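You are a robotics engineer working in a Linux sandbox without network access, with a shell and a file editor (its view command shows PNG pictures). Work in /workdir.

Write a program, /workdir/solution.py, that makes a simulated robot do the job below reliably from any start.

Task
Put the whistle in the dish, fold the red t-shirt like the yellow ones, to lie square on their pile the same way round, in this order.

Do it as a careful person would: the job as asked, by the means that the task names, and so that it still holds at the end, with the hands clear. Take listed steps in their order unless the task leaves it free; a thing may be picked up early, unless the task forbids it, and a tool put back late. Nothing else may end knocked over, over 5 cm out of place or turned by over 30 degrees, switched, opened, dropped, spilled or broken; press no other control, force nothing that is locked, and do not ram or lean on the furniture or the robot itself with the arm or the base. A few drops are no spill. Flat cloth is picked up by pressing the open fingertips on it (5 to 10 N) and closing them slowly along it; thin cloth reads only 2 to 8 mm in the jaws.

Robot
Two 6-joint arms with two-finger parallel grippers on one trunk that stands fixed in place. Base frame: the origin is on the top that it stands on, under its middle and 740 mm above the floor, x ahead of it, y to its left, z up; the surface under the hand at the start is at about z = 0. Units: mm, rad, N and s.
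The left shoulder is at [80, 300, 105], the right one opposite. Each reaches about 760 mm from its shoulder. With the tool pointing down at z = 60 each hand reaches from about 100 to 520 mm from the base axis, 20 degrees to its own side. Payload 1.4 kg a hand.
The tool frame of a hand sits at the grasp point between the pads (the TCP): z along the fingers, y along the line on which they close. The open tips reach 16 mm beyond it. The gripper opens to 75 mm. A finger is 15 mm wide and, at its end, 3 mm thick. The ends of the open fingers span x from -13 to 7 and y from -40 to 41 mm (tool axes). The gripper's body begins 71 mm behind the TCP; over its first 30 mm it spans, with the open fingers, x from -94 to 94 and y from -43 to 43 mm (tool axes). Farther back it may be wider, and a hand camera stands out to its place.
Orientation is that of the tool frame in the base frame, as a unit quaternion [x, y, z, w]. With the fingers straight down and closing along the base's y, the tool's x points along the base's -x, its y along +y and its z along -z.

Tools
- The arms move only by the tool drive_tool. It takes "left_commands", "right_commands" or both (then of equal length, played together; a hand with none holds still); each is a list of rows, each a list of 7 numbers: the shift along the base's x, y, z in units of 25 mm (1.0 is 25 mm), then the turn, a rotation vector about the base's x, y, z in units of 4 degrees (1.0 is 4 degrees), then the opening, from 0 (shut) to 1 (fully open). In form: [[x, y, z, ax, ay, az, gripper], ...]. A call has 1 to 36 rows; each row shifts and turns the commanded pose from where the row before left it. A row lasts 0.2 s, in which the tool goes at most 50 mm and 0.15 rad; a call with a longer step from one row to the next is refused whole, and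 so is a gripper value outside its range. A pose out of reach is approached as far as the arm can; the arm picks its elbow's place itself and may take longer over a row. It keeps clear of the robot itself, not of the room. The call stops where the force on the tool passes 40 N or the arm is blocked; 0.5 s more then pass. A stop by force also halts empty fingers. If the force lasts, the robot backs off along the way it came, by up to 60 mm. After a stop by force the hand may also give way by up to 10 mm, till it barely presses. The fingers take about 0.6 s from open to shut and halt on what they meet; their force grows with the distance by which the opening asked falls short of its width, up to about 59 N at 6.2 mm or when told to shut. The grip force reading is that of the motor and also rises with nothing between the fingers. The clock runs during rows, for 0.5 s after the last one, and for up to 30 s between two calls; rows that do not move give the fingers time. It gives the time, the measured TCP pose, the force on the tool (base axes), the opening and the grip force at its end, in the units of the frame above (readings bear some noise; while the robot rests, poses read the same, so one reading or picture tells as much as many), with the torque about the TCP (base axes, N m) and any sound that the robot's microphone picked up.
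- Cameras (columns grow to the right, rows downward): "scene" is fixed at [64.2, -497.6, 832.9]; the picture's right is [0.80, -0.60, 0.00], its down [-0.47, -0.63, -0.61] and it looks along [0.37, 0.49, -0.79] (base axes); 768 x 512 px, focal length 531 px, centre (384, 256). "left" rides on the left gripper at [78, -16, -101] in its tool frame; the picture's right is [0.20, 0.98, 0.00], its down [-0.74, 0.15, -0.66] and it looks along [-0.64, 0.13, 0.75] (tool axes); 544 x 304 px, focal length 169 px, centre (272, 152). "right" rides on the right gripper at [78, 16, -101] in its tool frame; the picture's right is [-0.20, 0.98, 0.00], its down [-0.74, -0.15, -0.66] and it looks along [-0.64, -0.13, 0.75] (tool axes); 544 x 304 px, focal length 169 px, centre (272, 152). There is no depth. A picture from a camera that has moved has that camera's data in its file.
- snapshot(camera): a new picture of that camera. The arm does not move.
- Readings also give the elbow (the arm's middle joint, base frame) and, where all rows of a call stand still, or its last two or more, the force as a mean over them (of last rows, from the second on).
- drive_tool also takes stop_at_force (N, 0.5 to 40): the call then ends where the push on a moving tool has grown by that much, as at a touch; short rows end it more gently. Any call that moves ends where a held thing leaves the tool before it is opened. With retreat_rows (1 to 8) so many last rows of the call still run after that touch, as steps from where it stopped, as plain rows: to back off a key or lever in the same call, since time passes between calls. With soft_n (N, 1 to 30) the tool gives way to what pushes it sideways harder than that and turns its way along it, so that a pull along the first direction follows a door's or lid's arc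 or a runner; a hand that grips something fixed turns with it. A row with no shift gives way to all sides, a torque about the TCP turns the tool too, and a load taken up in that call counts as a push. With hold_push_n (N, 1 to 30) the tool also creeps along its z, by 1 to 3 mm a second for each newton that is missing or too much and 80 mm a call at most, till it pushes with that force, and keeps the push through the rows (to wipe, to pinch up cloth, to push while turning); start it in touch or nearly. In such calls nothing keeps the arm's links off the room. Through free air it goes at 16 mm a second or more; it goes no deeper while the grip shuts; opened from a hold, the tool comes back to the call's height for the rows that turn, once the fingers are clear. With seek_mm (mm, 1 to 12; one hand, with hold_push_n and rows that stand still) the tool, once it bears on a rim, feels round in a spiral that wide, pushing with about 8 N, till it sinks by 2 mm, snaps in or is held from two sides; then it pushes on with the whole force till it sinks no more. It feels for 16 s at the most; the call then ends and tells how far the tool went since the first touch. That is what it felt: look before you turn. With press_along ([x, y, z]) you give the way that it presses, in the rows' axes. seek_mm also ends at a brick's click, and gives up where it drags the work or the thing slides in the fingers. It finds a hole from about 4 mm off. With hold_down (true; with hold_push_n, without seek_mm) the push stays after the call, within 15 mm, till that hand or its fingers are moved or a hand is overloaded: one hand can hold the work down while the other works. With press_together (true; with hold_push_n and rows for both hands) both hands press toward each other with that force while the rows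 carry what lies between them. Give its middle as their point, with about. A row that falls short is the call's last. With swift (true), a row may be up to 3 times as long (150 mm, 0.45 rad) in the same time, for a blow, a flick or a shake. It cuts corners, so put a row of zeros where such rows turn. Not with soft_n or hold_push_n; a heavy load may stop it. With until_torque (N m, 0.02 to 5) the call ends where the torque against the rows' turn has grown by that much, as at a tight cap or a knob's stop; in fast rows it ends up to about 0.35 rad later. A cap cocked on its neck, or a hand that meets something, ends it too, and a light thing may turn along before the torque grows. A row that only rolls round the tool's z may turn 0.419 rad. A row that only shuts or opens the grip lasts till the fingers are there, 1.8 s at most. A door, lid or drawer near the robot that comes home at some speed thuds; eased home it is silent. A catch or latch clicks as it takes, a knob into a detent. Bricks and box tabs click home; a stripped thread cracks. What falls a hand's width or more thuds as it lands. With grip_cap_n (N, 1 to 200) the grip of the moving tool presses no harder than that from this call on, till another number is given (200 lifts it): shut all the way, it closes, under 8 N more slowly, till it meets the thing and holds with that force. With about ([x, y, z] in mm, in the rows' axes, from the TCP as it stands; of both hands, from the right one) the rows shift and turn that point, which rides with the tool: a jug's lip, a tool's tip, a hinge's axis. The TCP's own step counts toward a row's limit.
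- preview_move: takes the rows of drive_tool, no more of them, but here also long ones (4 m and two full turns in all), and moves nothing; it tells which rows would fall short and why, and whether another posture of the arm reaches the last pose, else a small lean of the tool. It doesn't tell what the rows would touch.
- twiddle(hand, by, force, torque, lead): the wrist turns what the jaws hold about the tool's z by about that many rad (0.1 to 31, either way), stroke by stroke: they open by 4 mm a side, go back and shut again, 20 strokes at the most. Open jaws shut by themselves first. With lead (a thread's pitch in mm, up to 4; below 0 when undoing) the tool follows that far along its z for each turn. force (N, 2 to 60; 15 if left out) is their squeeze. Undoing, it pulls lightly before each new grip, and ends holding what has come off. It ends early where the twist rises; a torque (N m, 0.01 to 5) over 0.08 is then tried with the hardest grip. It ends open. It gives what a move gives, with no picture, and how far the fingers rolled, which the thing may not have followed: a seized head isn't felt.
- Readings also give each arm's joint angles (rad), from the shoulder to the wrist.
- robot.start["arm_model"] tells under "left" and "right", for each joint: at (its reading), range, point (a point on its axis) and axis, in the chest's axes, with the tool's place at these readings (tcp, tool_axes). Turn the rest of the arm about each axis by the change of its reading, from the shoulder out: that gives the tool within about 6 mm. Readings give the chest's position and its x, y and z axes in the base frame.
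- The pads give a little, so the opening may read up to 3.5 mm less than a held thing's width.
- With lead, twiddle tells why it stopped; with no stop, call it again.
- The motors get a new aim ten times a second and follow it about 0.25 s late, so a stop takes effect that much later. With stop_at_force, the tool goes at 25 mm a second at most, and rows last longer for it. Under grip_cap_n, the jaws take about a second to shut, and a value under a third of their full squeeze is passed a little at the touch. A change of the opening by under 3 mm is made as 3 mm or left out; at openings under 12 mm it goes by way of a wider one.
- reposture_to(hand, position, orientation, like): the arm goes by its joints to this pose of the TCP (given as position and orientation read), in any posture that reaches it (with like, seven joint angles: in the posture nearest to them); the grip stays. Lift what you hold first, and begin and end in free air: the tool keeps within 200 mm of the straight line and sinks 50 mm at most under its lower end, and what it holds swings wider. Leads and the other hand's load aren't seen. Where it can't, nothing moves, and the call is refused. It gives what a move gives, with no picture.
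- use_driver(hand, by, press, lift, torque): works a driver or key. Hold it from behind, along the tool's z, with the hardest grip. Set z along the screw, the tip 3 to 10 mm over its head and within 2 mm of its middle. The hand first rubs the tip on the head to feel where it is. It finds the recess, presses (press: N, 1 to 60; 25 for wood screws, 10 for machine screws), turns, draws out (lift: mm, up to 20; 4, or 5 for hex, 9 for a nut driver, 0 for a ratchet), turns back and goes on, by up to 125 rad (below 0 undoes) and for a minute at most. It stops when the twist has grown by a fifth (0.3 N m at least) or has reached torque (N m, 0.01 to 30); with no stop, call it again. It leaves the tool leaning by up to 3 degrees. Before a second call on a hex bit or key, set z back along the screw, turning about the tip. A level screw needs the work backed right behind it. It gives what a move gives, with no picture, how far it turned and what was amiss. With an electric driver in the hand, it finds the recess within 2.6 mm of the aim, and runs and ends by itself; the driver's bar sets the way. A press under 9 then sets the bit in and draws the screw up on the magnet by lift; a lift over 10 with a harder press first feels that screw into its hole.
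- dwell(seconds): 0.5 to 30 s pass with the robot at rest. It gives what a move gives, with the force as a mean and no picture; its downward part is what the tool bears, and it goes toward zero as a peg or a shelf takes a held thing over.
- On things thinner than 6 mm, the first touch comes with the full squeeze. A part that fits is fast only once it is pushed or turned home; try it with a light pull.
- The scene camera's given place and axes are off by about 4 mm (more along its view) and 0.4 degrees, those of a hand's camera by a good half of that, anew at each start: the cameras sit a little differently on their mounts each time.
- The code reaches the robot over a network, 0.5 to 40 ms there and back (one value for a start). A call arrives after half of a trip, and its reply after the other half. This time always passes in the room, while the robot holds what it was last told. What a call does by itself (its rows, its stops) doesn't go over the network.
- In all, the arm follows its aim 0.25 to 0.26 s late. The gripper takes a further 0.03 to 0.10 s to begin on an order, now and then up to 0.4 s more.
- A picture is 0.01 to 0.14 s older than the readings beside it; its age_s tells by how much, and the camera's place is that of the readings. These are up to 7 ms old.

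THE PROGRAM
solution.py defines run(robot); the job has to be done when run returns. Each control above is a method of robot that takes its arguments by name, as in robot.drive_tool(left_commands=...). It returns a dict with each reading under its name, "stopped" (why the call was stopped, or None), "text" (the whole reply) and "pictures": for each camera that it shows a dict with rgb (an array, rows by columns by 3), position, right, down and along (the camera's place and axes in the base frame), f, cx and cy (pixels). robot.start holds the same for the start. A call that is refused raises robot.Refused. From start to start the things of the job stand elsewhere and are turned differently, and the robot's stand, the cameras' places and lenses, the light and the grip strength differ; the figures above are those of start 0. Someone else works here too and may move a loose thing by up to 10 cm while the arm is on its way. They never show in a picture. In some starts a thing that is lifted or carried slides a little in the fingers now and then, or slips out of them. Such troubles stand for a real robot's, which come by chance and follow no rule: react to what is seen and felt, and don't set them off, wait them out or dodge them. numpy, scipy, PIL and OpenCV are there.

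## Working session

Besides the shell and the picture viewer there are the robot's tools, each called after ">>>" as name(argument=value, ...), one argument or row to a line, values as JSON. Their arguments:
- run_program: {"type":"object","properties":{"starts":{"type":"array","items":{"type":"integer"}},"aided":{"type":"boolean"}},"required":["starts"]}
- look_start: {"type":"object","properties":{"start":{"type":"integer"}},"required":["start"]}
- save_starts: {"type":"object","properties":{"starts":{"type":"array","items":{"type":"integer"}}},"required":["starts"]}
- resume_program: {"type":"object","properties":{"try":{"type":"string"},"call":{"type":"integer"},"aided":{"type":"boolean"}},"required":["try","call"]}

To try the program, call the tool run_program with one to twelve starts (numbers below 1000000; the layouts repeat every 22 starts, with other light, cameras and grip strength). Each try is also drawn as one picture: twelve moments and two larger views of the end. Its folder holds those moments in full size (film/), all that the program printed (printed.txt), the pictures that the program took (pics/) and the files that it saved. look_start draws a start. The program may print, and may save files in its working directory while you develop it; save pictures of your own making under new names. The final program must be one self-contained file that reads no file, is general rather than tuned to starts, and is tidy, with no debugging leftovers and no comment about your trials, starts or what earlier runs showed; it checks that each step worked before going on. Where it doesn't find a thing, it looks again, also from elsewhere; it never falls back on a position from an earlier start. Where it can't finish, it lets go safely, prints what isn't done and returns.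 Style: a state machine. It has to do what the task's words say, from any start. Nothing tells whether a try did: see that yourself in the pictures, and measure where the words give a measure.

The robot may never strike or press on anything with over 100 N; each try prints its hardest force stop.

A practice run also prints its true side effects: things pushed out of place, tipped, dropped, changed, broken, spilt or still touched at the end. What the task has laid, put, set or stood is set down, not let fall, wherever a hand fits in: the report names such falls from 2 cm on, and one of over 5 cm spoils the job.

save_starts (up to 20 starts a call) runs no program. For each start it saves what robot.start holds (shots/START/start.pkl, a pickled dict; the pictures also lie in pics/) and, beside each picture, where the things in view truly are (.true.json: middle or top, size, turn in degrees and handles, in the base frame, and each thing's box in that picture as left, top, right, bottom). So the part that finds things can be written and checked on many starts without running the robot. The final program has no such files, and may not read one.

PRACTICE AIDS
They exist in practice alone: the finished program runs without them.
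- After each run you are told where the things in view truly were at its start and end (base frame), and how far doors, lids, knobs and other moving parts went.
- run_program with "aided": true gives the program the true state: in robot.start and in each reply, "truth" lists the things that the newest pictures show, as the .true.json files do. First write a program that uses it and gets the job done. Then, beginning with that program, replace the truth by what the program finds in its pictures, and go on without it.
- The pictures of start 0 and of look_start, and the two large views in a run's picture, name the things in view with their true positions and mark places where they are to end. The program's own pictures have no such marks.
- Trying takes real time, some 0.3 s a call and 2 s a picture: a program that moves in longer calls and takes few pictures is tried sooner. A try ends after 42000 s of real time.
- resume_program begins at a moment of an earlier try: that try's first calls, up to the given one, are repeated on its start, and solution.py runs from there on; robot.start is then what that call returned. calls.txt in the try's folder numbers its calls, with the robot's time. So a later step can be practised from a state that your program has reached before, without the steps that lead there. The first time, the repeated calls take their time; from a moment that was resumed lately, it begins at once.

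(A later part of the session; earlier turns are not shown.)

```bash
cd /workdir && ls -la . src dev && wc -l src/*.py solution.py && cat dev/mk.sh
```

```text
.:
total 112
drwxr-xr-x  8 agent agent  4096 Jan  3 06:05 .
drwxr-xr-x 22 root  root   4096 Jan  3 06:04 ..
drwxr-xr-x  3 agent agent  4096 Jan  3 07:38 dev
drwxr-xr-x  2 agent agent  4096 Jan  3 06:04 pics
drwxr-xr-x 92 agent agent  4096 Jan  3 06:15 runs
drwxr-xr-x 42 agent agent  4096 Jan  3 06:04 shots
-rw-r--r--  1 agent agent 78124 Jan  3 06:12 solution.py
drwxr-xr-x  2 agent agent  4096 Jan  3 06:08 src
drwxr-xr-x  3 agent agent  4096 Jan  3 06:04 start0

dev:
total 5068
drwxr-xr-x 3 agent agent    4096 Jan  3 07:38 .
drwxr-xr-x 8 agent agent    4096 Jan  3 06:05 ..
-rw-r--r-- 1 agent agent    1036 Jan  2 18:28 armmodel.py
-rw-r--r-- 1 agent agent    2515 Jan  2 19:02 ba.py
-rw-r--r-- 1 agent agent    2414 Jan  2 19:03 ba2.py
-rw-r--r-- 1 agent agent    1744 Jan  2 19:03 ba3.py
-rwxr-xr-x 1 agent agent     233 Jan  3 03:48 brief.sh
-rw-r--r-- 1 agent agent     852 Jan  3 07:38 chain.py
-rw-r--r-- 1 agent agent    1273 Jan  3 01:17 cover.py
-rw-r--r-- 1 agent agent     658 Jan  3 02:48 draw.py
-rw-r--r-- 1 agent agent    1791 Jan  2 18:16 exp2.py
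-rw-r--r-- 1 agent agent    3680 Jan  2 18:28 exp3.py
-rw-r--r-- 1 agent agent    2764 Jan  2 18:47 exp4.py
-rw-r--r-- 1 agent agent     116 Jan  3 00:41 exp5.py
-rw-r--r-- 1 agent agent   19319 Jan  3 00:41 exp5lib.py
-rw-r--r-- 1 agent agent    1774 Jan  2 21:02 exp6.py
-rw-r--r-- 1 agent agent     233 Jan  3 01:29 exp7.py
-rw-r--r-- 1 agent agent    2585 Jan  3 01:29 exp7lib.py
-rw-r--r-- 1 agent agent    7065 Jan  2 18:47 explib.py
-rw-r--r-- 1 agent agent    2108 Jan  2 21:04 fitcaps.py
-rw-r--r-- 1 agent agent   22655 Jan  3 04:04 job_038.py
-rw-r--r-- 1 agent agent   24817 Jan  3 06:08 job_039.py
-rw-r--r-- 1 agent agent     377 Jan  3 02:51 lib.py
-rw-r--r-- 1 agent agent     405 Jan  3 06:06 lk.py
-rw-r--r-- 1 agent agent    1592 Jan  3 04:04 looks.py
-rw-r--r-- 1 agent agent 2365995 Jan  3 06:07 m0.png
-rw-r--r-- 1 agent agent 1429880 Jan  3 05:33 m1.png
-rwxr-xr-x 1 agent agent     167 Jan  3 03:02 mk.sh
-rw-r--r-- 1 agent agent    5444 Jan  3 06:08 mock.py
-rw-r--r-- 1 agent agent     709 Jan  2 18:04 montage.py
drwxr-xr-x 2 agent agent    4096 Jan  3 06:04 old
-rw-r--r-- 1 agent agent     834 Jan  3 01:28 overlay.py
-rw-r--r-- 1 agent agent     206 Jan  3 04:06 picno.py
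-rw-r--r-- 1 agent agent     612 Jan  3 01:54 replay.py
-rwxr-xr-x 1 agent agent     196 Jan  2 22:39 res.sh
-rw-r--r-- 1 agent agent     901 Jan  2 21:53 show.py
-rw-r--r-- 1 agent agent    1221 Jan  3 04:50 stackpics.py
-rw-r--r-- 1 agent agent    1287 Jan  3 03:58 t_fit.py
-rw-r--r-- 1 agent agent     515 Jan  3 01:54 t_reg.py
-rw-r--r-- 1 agent agent     788 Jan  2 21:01 tops.py
-rw-r--r-- 1 agent agent    3842 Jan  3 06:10 trace.py
-rw-r--r-- 1 agent agent    1333 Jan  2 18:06 util.py
-rw-r--r-- 1 agent agent    1372 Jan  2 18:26 views.py
-rw-r--r-- 1 agent agent    2103 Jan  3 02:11 views2.py
-rw-r--r-- 1 agent agent    2364 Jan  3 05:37 views3.py
-rw-r--r-- 1 agent agent     790 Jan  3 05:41 views4.py
-rw-r--r-- 1 agent agent 1135209 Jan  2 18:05 z.png

src:
total 96
drwxr-xr-x 2 agent agent  4096 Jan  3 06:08 .
drwxr-xr-x 8 agent agent  4096 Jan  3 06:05 ..
-rw-r--r-- 1 agent agent  5267 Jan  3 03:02 base.py
-rw-r--r-- 1 agent agent 28926 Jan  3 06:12 job.py
-rw-r--r-- 1 agent agent  7643 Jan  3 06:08 motion.py
-rw-r--r-- 1 agent agent  8922 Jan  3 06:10 plan.py
-rw-r--r-- 1 agent agent  8596 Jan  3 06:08 shirt.py
-rw-r--r-- 1 agent agent  2796 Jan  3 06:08 things.py
-rw-r--r-- 1 agent agent 11096 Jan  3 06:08 vision.py
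   133 src/base.py
   557 src/job.py
   150 src/motion.py
   164 src/plan.py
   161 src/shirt.py
    60 src/things.py
   220 src/vision.py
  1499 solution.py
  2944 total
#!/bin/bash
cd /workdir; cat src/base.py src/plan.py src/motion.py src/vision.py src/things.py src/shirt.py src/job.py dev/armmodel.py dev/trace.py "$@" > solution.py
```

```bash
cd /workdir && cat src/base.py src/plan.py
```

```text
import itertools
from collections import namedtuple

import cv2
import numpy as np
from scipy import ndimage, optimize
from scipy.spatial.transform import Rotation

HANDS = ("left", "right")
UP = np.array([0.0, 0.0, 1.0])
OPEN_MM = 75.0


def vec(*values):
    return np.array(values, float)


def at_height(point, z):
    return vec(point[0], point[1], z)


def norm(v):
    return np.linalg.norm(v, axis=-1)


def unit(v):
    return np.asarray(v, float) / max(norm(v), 1e-9)


def heading(angle):
    return np.stack([np.cos(angle), np.sin(angle), np.zeros_like(angle, float)], axis=-1)


def bearing(v):
    return np.arctan2(v[..., 1], v[..., 0])


def wrap(angle, period=2 * np.pi):
    return (angle + period / 2) % period - period / 2


def other(hand):
    return "left" if hand == "right" else "right"


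def turn(rotvec):
    return Rotation.from_rotvec(rotvec).as_matrix()


def turn_between(r0, r1):
    return Rotation.from_matrix(r1 @ r0.T).as_rotvec()


def tool_frame(azimuth, lean=0.0):
    """Fingers down, leaning toward the azimuth and closing across it."""
    angles = np.stack(np.broadcast_arrays(azimuth, np.pi - lean), axis=-1)
    return Rotation.from_euler("ZY", angles).as_matrix()


def gap(centres, radii, other_centres, other_radii):
    """Least distance between two sets of balls; leading axes are kept."""
    distances = norm(centres[..., :, None, :] - other_centres[..., None, :, :])
    return (distances - radii[:, None] - other_radii).min(axis=(-1, -2))


class Kinematics:
    """One arm: yaw, three parallel pitch joints, wrist swing and tool roll. Takes stacks of poses."""

    UPPER, FORE, WRIST, BEND = 264.0, 252.2, 74.0, 0.2402
    SHOULDER = (20.0, 105.0)
    TOOL = vec(44.0, 0.0, 166.3)
    RADII = vec(45, 45, 51, 55, 55, 55, 55, 45, 52, 52, 52, 52, 48, 58, 42, 28, 28, 28, 28, 26, 22, 32, 12)

    def __init__(self, hand, model):
        self.sign = -1.0 if hand == "left" else 1.0
        self.base = at_height(model["point"][0], 0.0)
        limits = np.delete(np.array(model["range"]), 2, axis=0)
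        limits[0] = np.sort(self.sign * limits[0])
        limits[2, 0] = self.BEND + 0.4
        limits[4] -= np.pi / 2
        self.low, self.high = limits.T
        self.hand_balls = np.array([[-48, 0, -108]] + [[x, y, -72] for x in (-60, -25) for y in (-42, 42)]
                                   + [[86, 17 * self.sign, -110], [35, 8 * self.sign, -115], [-15, 0, -35], [0, 0, 4]])

    def from_readings(self, angles):
        q = np.delete(np.array(angles, float), 2)
        q[4] -= np.pi / 2
        q[[0, 4, 5]] *= self.sign
        return q

    def links(self, q):
        """Shoulder, elbow, wrist, swing joint and TCP, and the tool's axes."""
        yaw, lift, elbow, wrist, swing, roll = np.moveaxis(q, -1, 0)
        out = heading(yaw)
        points = [self.base + self.SHOULDER[0] * out + self.SHOULDER[1] * UP]
        pitches = (lift, lift + elbow - self.BEND, lift + elbow + wrist)
        for length, pitch in zip((self.UPPER, self.FORE, self.WRIST), pitches):
            points.append(points[-1] + length * (np.sin(pitch)[..., None] * out + np.cos(pitch)[..., None] * UP))
        axes = (turn(yaw[..., None] * UP)
                @ Rotation.from_euler("YXZ", np.stack([pitches[2], swing, roll], axis=-1)).as_matrix())
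        return points + [points[-1] + axes @ self.TOOL], axes

    def forward(self, q):
        points, axes = self.links(q)
        return points[-1], axes

    def inverse(self, position, axes):
        """Joint angles for a pose, and their least margin to the limits (< 0: out of reach)."""
        swing = position - axes @ self.TOOL - self.base
        yaw = bearing(swing)
        out = np.einsum("...i,...ij->...j", heading(yaw), axes)
        side = np.einsum("...i,...ij->...j", heading(yaw + np.pi / 2), axes)
        pitch = wrap(np.arctan2(out[..., 2], axes[..., 2, 2]) - 0.75 * np.pi) + 0.75 * np.pi
        r = norm(swing[..., :2]) - self.SHOULDER[0] - self.WRIST * np.sin(pitch)
        z = swing[..., 2] - self.SHOULDER[1] - self.WRIST * np.cos(pitch)
        cosine = (r * r + z * z - self.UPPER ** 2 - self.FORE ** 2) / (2 * self.UPPER * self.FORE)
        elbow = np.arccos(np.clip(cosine, -1, 1))
        lift = np.arctan2(r, z) - np.arctan2(self.FORE * np.sin(elbow), self.UPPER + self.FORE * np.cos(elbow))
        q = np.stack([yaw, lift, elbow + self.BEND, pitch - lift - elbow - self.BEND,
                      -np.arcsin(np.clip(side[..., 2], -1, 1)), np.arctan2(side[..., 0], side[..., 1])], axis=-1)
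        return q, np.minimum(q - self.low, self.high - q).min(axis=-1) - np.maximum(cosine - 1, 0)

    def azimuth(self, position):
        return bearing(position - self.base)

    def balls(self, q):
        """Centres of balls of RADII that stand for the arm, from its base to the fingertips."""
        (shoulder, elbow, wrist, swing, tcp), axes = self.links(q)
        shares = (0.2, 0.4, 0.6, 0.8, 1.0)
        return np.stack([0 * tcp + self.base + z * UP for z in (30, 65)] + [shoulder]
                        + [shoulder + s * (elbow - shoulder) for s in shares]
                        + [elbow + s * (wrist - elbow) for s in shares]
                        + [swing] + [tcp + axes @ ball for ball in self.hand_balls], axis=-2)


class Stuck(Exception):
    """A step could not be planned or did not work."""


Pose = namedtuple("Pose", "position axes grip")
Shortlist = namedtuple("Shortlist", "index costs joints balls")
Grasp = namedtuple("Grasp", "pose slide follow azimuth")


class Block(namedtuple("Block", "centre yaw half top")):
    """An upright box on the table; half holds half of its length, which runs along yaw, and of its width."""

    def local(self, points):
        return (points - self.centre) @ turn(self.yaw * UP)

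    def holds(self, points, margin=0.0):
        return (np.abs(self.local(points)[..., :2]) < self.half + margin).all(axis=-1)

    def corners(self):
        return self.centre + np.array([(1, 1, 0), (-1, 1, 0), (-1, -1, 0), (1, -1, 0)]) * vec(*self.half, 0) @ turn(-self.yaw * UP)


class Spot(namedtuple("Spot", "point bearing play run tilt")):
    """Where to take cloth. One fingertip runs along the table to the point, in the direction of the
    bearing (give or take play), with the tool tilted by up to tilt so as to get under an edge."""

    @classmethod
    def pinch(cls, point, bearing=0.0, play=np.pi):
        return cls(point, bearing, play, 17.0, 0.0)

    @classmethod
    def edge(cls, point, bearing, play=0.5, tilt=0.0):
        return cls(point, bearing, play, 39.0, tilt)


class Planner:
    """Picks tool orientations that are in reach and keep the arms clear of the room and of each other."""

    RADII = Kinematics.RADII
    TILTS = np.concatenate([np.zeros((1, 3))] + [
        np.radians(size) * heading(np.linspace(0, 2 * np.pi, min(3 + size // 2, 24), endpoint=False))
        for size in range(7, 100, 7)])
    TURNS = (turn(TILTS)[:, None] @ turn(np.outer((0, -0.4, 0.4), UP))).reshape(-1, 3, 3)
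    TURN_COSTS = (norm(TILTS)[:, None] ** 2 + vec(0, 0.12, 0.12)).ravel()
    TRUNK = [Block(vec(0, 0, 0), 0.0, vec(25, 25), 900.0), Block(vec(0, 0, 0), 0.0, vec(45, 45), 130.0)]

    def __init__(self, model):
        self.kin = {h: Kinematics(h, model[h]) for h in HANDS}
        self.blocks = []

    def clearance(self, balls):
        """Least distance of an arm, fingers aside, from the table, the blocks and its own base."""
        centres, radii = balls[..., 3:-2, :], self.RADII[3:-2]
        distances = [centres[..., 2]]
        for block in self.TRUNK + self.blocks:
            distances.append(norm(np.maximum(np.abs(block.local(centres)) - vec(*block.half, block.top), 0)))
        return np.minimum((np.min(distances, axis=0) - radii).min(axis=-1),
                          gap(balls[..., 13:, :], self.RADII[13:], balls[..., :6, :], self.RADII[:6]))

    def crowding(self, balls, other_balls):
        """A cost for the two arms coming close."""
        distance = gap(balls[..., 5:, :], self.RADII[5:], other_balls[..., 5:, :], self.RADII[5:])
        return np.maximum(25 - distance, 0) / 8

    def risk(self, rows):
        """The worst cost for closeness along rows of poses of both hands; over 3 means a touch."""
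        balls = [kin.balls(kin.inverse(*(np.array([row[h][k] for row in rows]) for k in (0, 1)))[0])
                 for h, kin in self.kin.items()]
        return max(self.crowding(*balls).max(), *((12 - self.clearance(b).min()) / 8 for b in balls), 0)

    def shortlist(self, hand, positions, axes, costs, count=110):
        """The cheapest of the candidate poses that suit one arm alone."""
        kin = self.kin[hand]
        joints, margin = kin.inverse(positions, axes)
        index = np.flatnonzero(margin > 0.07)
        if len(index) == 0:
            raise Stuck("a place is out of reach")
        index = index[np.argsort(costs[index])][:3 * count]
        balls = kin.balls(joints[index])
        costs = costs[index] + np.maximum(18 - self.clearance(balls), 0) / 10
        order = np.argsort(costs)[:count]
        return Shortlist(index[order], costs[order], joints[index[order]], balls[order])

    def pair(self, lists):
        """The cheapest entry of each hand's shortlist such that the arms stay apart, and the cost."""
        if len(lists) == 1:
            return {h: found.index[0] for h, found in lists.items()}, min(f.costs[0] for f in lists.values())
        left, right = lists["left"], lists["right"]
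        best = (np.inf, 0, 0)
        for i, cost in enumerate(left.costs):
            if cost + right.costs[0] >= best[0]:
                break
            costs = cost + right.costs + self.crowding(right.balls, left.balls[i])
            best = min(best, (costs.min(), i, costs.argmin()))
        return {"left": left.index[best[1]], "right": right.index[best[2]]}, best[0]

    def grasps(self, spots, later=None):
        """How each hand takes its spot, and the cost.

        later gives, for each hand, where it will go and how far it should have turned by then."""
        lists, found = {}, {}
        for hand, spot in spots.items():
            kin = self.kin[hand]
            tilt, lean, off, flip = (a.ravel() for a in np.meshgrid(
                np.unique([spot.tilt, max(spot.tilt - 0.14, 0)]), np.radians(np.arange(-24, 41, 8)),
                np.linspace(-1, 1, 7) * min(spot.play, 1.35), (-np.pi / 2, np.pi / 2)))
            ahead, azimuth = heading(spot.bearing + off), spot.bearing + off + flip
            axes = turn(np.cross(ahead, UP) * tilt[:, None]) @ tool_frame(azimuth, lean)
            grip = 0.45 if spot.run < 25 else 0.55
            to_lead = axes[:, :, 1] * np.sign(flip)[:, None] * (grip * OPEN_MM / 2 + 1)
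            positions = spot.point + 4 * UP - spot.run * ahead - 16 * axes[:, :, 2] - to_lead
            costs = (0.8 * (spot.tilt - tilt) + 2 * lean ** 2 + 0.2 * np.abs(off) / spot.play
                     + 0.05 * wrap(azimuth - kin.azimuth(spot.point)) ** 2
                     + 1.0 * (kin.inverse(positions + 45 * UP + (spot.run - 17) * ahead, axes)[1] < 0.03))
            if later:
                goal, swing = later[hand]
                costs += np.maximum(np.abs(wrap(azimuth + swing - kin.azimuth(goal))) - 1.7, 0)
            slide = ahead * (spot.run * np.clip(2 * tilt - 0.3, 0, 1))[:, None]
            follow = (spot.run * ahead - slide + to_lead) * vec(1, 1, 0)
            lists[hand] = self.shortlist(hand, positions, axes, costs)
            found[hand] = (positions, axes, grip, slide, follow, azimuth)
        picks, cost = self.pair(lists)
        result = {}
        for hand, k in picks.items():
            positions, axes, grip, slide, follow, azimuth = found[hand]
            result[hand] = Grasp(Pose(positions[k], axes[k], grip), slide[k], follow[k], azimuth[k])
        return result, cost

    def astride(self, hand, point, yaw, like=None):
        """Tool axes that close across the yaw at a point: as upright as can be, or leaning like the given ones."""
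        flip, lean, tilt = (a.ravel() for a in np.meshgrid((0, np.pi), np.radians(np.arange(-40, 41, 4)),
                                                           np.radians(np.arange(-28, 29, 4))))
        axes = turn(heading(yaw) * tilt[:, None]) @ tool_frame(yaw + flip, lean)
        costs = norm((axes[:, 2] - (-UP if like is None else like[2])) * vec(1, 3, 0))
        costs += 2.0 * (self.kin[hand].inverse(point + 40 * UP, axes)[1] < 0.05)
        return axes[self.shortlist(hand, point, axes, costs).index[0]]

    def easy(self, hand, position, azimuth, tip=0):
        """Fingers down and tipped by a rotation vector, leaning outward the more the higher they are."""
        own = self.kin[hand].azimuth(position)
        lean = np.interp(position[2], (140, 470), (0, 1.25)) * heading(own - np.pi / 2)
        return turn(lean + tip) @ tool_frame(own + np.clip(wrap(azimuth - own), -1.9, 1.9))

    def track(self, start, stops):
        """Poses at the positions of the stops, near their axes, with small steps of the joints between."""
        lists, chosen = {}, {}
        for hand in start:
            lists[hand] = [self.shortlist(hand, stop[hand].position, self.TURNS @ stop[hand].axes, self.TURN_COSTS)
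                           for stop in stops]
        for hand in list(start) * len(start):
            joints, totals, links = self.kin[hand].inverse(*start[hand][:2])[0][None], np.zeros(1), []
            for k, found in enumerate(lists[hand]):
                steps = totals + 1.5 * ((found.joints[:, None] - joints) ** 2).sum(axis=-1)
                totals, joints = steps.min(axis=1) + found.costs, found.joints
                if other(hand) in chosen:
                    totals += self.crowding(found.balls, lists[other(hand)][k].balls[chosen[other(hand)][k]])
                links.append(steps.argmin(axis=1))
            chosen[hand] = [totals.argmin()]
            for link in links[:0:-1]:
                chosen[hand].insert(0, link[chosen[hand][0]])
        return [{h: stop[h]._replace(axes=self.TURNS[lists[h][k].index[chosen[h][k]]] @ stop[h].axes) for h in start}
                for k, stop in enumerate(stops)]
```

```bash
cd /workdir && cat src/motion.py
```

```text
class Arms:
    """Plays paths of tool poses on both arms and keeps the newest readings."""

    LINE, QUICK = (48.0, 0.14), (100.0, 0.3)

    def __init__(self, robot):
        self.robot = robot
        self.readings = robot.start
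        self.plan = Planner(robot.start["arm_model"])
        self.kin = self.plan.kin
        self.grip = {h: min(self.width(h) / OPEN_MM, 1.0) for h in HANDS}
        self.aim = {h: self.pose(h) for h in HANDS}

    def read(self, hand, name):
        return np.array(self.readings[f"{hand}_{name}"], float)

    def width(self, hand):
        return float(self.read(hand, "gripper_width"))

    def pose(self, hand):
        axes = Rotation.from_quat(self.read(hand, "orientation")).as_matrix()
        return Pose(self.read(hand, "position"), axes, self.grip[hand])

    def joints(self, hand):
        return self.kin[hand].from_readings(self.read(hand, "joint angles"))

    def path(self, goals, start=None, pace=LINE, by_joints=False):
        """Rows of poses that take the hands to their goals together."""
        start = start or self.aim

        def poses(hand, count):
            a, b, kin = start[hand], goals[hand], self.kin[hand]
            shares = np.arange(count + 1) / count
            if by_joints:
                qa, qb = kin.inverse(*a[:2])[0], kin.inverse(*b[:2])[0]
                return [Pose(*kin.forward(qa + (qb - qa) * s), b.grip) for s in shares]
            swing = turn_between(a.axes, b.axes)
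            return [Pose(a.position + (b.position - a.position) * s, turn(swing * s) @ a.axes, b.grip)
                    for s in shares]

        count = 1
        while True:
            tracks = {h: poses(h, count) for h in goals}
            excess = max(max(norm(b.position - a.position) / pace[0],
                             norm(turn_between(a.axes, b.axes)) / pace[1])
                         for track in tracks.values() for a, b in zip(track, track[1:]))
            if excess <= 1:
                return [{h: tracks[h][k] for h in goals} for k in range(1, count + 1)]
            count = max(count + 1, int(count * excess))

    def through(self, stops, start=None, **how):
        """One path through several sets of goals."""
        rows = []
        for goals in stops:
            rows += self.path(goals, rows[-1] if rows else start, **how)
        return rows

    def commands(self, rows, start):
        result = {}
        for hand in rows[0]:
            track = [start[hand]] + [row[hand] for row in rows]
            result[f"{hand}_commands"] = [
                [*map(float, (b.position - a.position) / 25),
                 *map(float, np.degrees(turn_between(a.axes, b.axes)) / 4), float(b.grip)]
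                for a, b in zip(track, track[1:])]
        return result

    def settle(self, hands, sunk=0.0):
        """Take the measured poses as the ones aimed at, or as lying so far over them."""
        self.aim.update(self.shifted(hands, -sunk * UP))

    def play(self, rows, slack=45.0, **options):
        for first in range(0, len(rows), 36):
            part = rows[first:first + 36]
            commands = self.commands(part, self.aim)
            steps = np.abs(np.concatenate(list(commands.values())))
            long = norm(steps[:, :3]).max() > 1.98 or norm(steps[:, 3:6]).max() > 2.1
            self.readings = self.robot.drive_tool(**commands, **options, **({"swift": True} if long else {}))
            self.aim.update(part[-1])
            self.grip.update({h: p.grip for h, p in part[-1].items()})
            short = any(norm(self.pose(h).position - p.position) > slack for h, p in part[-1].items())
            if self.readings["stopped"] or short:
                self.settle(part[-1])
                raise Stuck(self.readings["stopped"] or "a hand fell short of its goal")

    def move(self, *stops, **how):
        self.play(self.through(stops, **how))

    def arrive(self, goals):
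        """Make up for what the soft joints have left the hands short of their goals."""
        for _ in range(2):
            misses = {h: goal.position - self.pose(h).position for h, goal in goals.items()}
            if max(map(norm, misses.values())) > 4:
                self.move({h: self.aim[h]._replace(position=self.aim[h].position + np.clip(0.9 * miss, -14, 14))
                           for h, miss in misses.items()}, pace=(8, 0.14))

    def shifted(self, hands, shift, grip=None):
        poses = {h: self.pose(h) for h in hands}
        return {h: Pose(p.position + shift, p.axes, p.grip if grip is None else grip) for h, p in poses.items()}

    def travel(self, *stops):
        """Through free air by the joints: both arms together or, where that is safer, one after the other."""
        hands, routes = list(stops[0]), []
        for order in [[hands]] + [[[h], [other(h)]] for h in hands if len(hands) == 2]:
            legs, rows = [], [self.aim]
            for group in order:
                legs.append(self.through([{h: stop[h] for h in group} for stop in stops], pace=self.QUICK, by_joints=True))
                rows += [{**rows[-1], **row} for row in legs[-1]]
            routes.append((self.plan.risk(rows) + 0.5 * len(order), legs))
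        for leg in min(routes, key=lambda route: route[0])[1]:
            self.play(leg)
        self.settle(hands)

    def hover(self, poses, height, descent=90):
        """Bring the hands to so far over these poses, from above."""
        self.travel(*self.plan.track(poses, [{h: p._replace(position=p.position + z * UP) for h, p in poses.items()}
                                             for z in sorted({height, height + descent})])[::-1])

    def take(self, grasps, push=6):
        """Set the fingertips down and close them along the table."""
        down = {h: g.pose for h, g in grasps.items()}
        rows = self.path({h: p._replace(position=p.position + 22 * UP) for h, p in down.items()}, pace=(25, 0.14))
        self.play(rows + self.path(down, rows[-1], pace=(8.1, 0.14)), slack=50)
        slides = 5 if any(norm(g.slide) > 5 for g in grasps.values()) else 0
        shares = [(0, 0)] * 7 + [(k / slides, 0) for k in range(1, slides + 1)] + [(1, k / 4) for k in (1, 2, 3, 4, 4)]
        self.play([{h: Pose(down[h].position + slid * g.slide + shut * (g.follow + g.pose.axes[:, 0]),
                            down[h].axes, g.pose.grip * (1 - shut)) for h, g in grasps.items()}
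                   for slid, shut in shares], slack=70, hold_push_n=push, press_along=[0, 0, -1], grip_cap_n=200)
        self.settle(grasps, 12.0)
        self.check_hold(grasps)

    def check_hold(self, hands):
        if min(self.width(h) for h in hands) < 1:
            raise Stuck("a hand is empty")

    def release(self, hands, grip=0.3):
        """Open a little, draw the fingers out along their length, and rise."""
        start = {h: self.aim[h]._replace(grip=grip) for h in hands}
        rows = [{h: p._replace(position=p.position - 0.6 * k * p.axes[:, 2]) for h, p in start.items()} for k in (1, 2, 3, 4)]
        stops = self.plan.track(start, [{h: p._replace(position=p.position - back * p.axes[:, 2] + up * UP + self.outward(h, p) * share)
                                         for h, p in start.items()} for back, up, share in ((28, 0, 0.4), (32, 55, 1))])
        self.play(rows + self.through(stops, rows[-1], pace=(30, 0.2), by_joints=True), slack=80)
        self.settle(hands)

    def outward(self, hand, pose):
        """The shift that takes a hand out of the cramped ring round its arm's base."""
        reach = (pose.position - self.kin[hand].base) * vec(1, 1, 0)
        return unit(reach) * max(160 - norm(reach), 0)
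```

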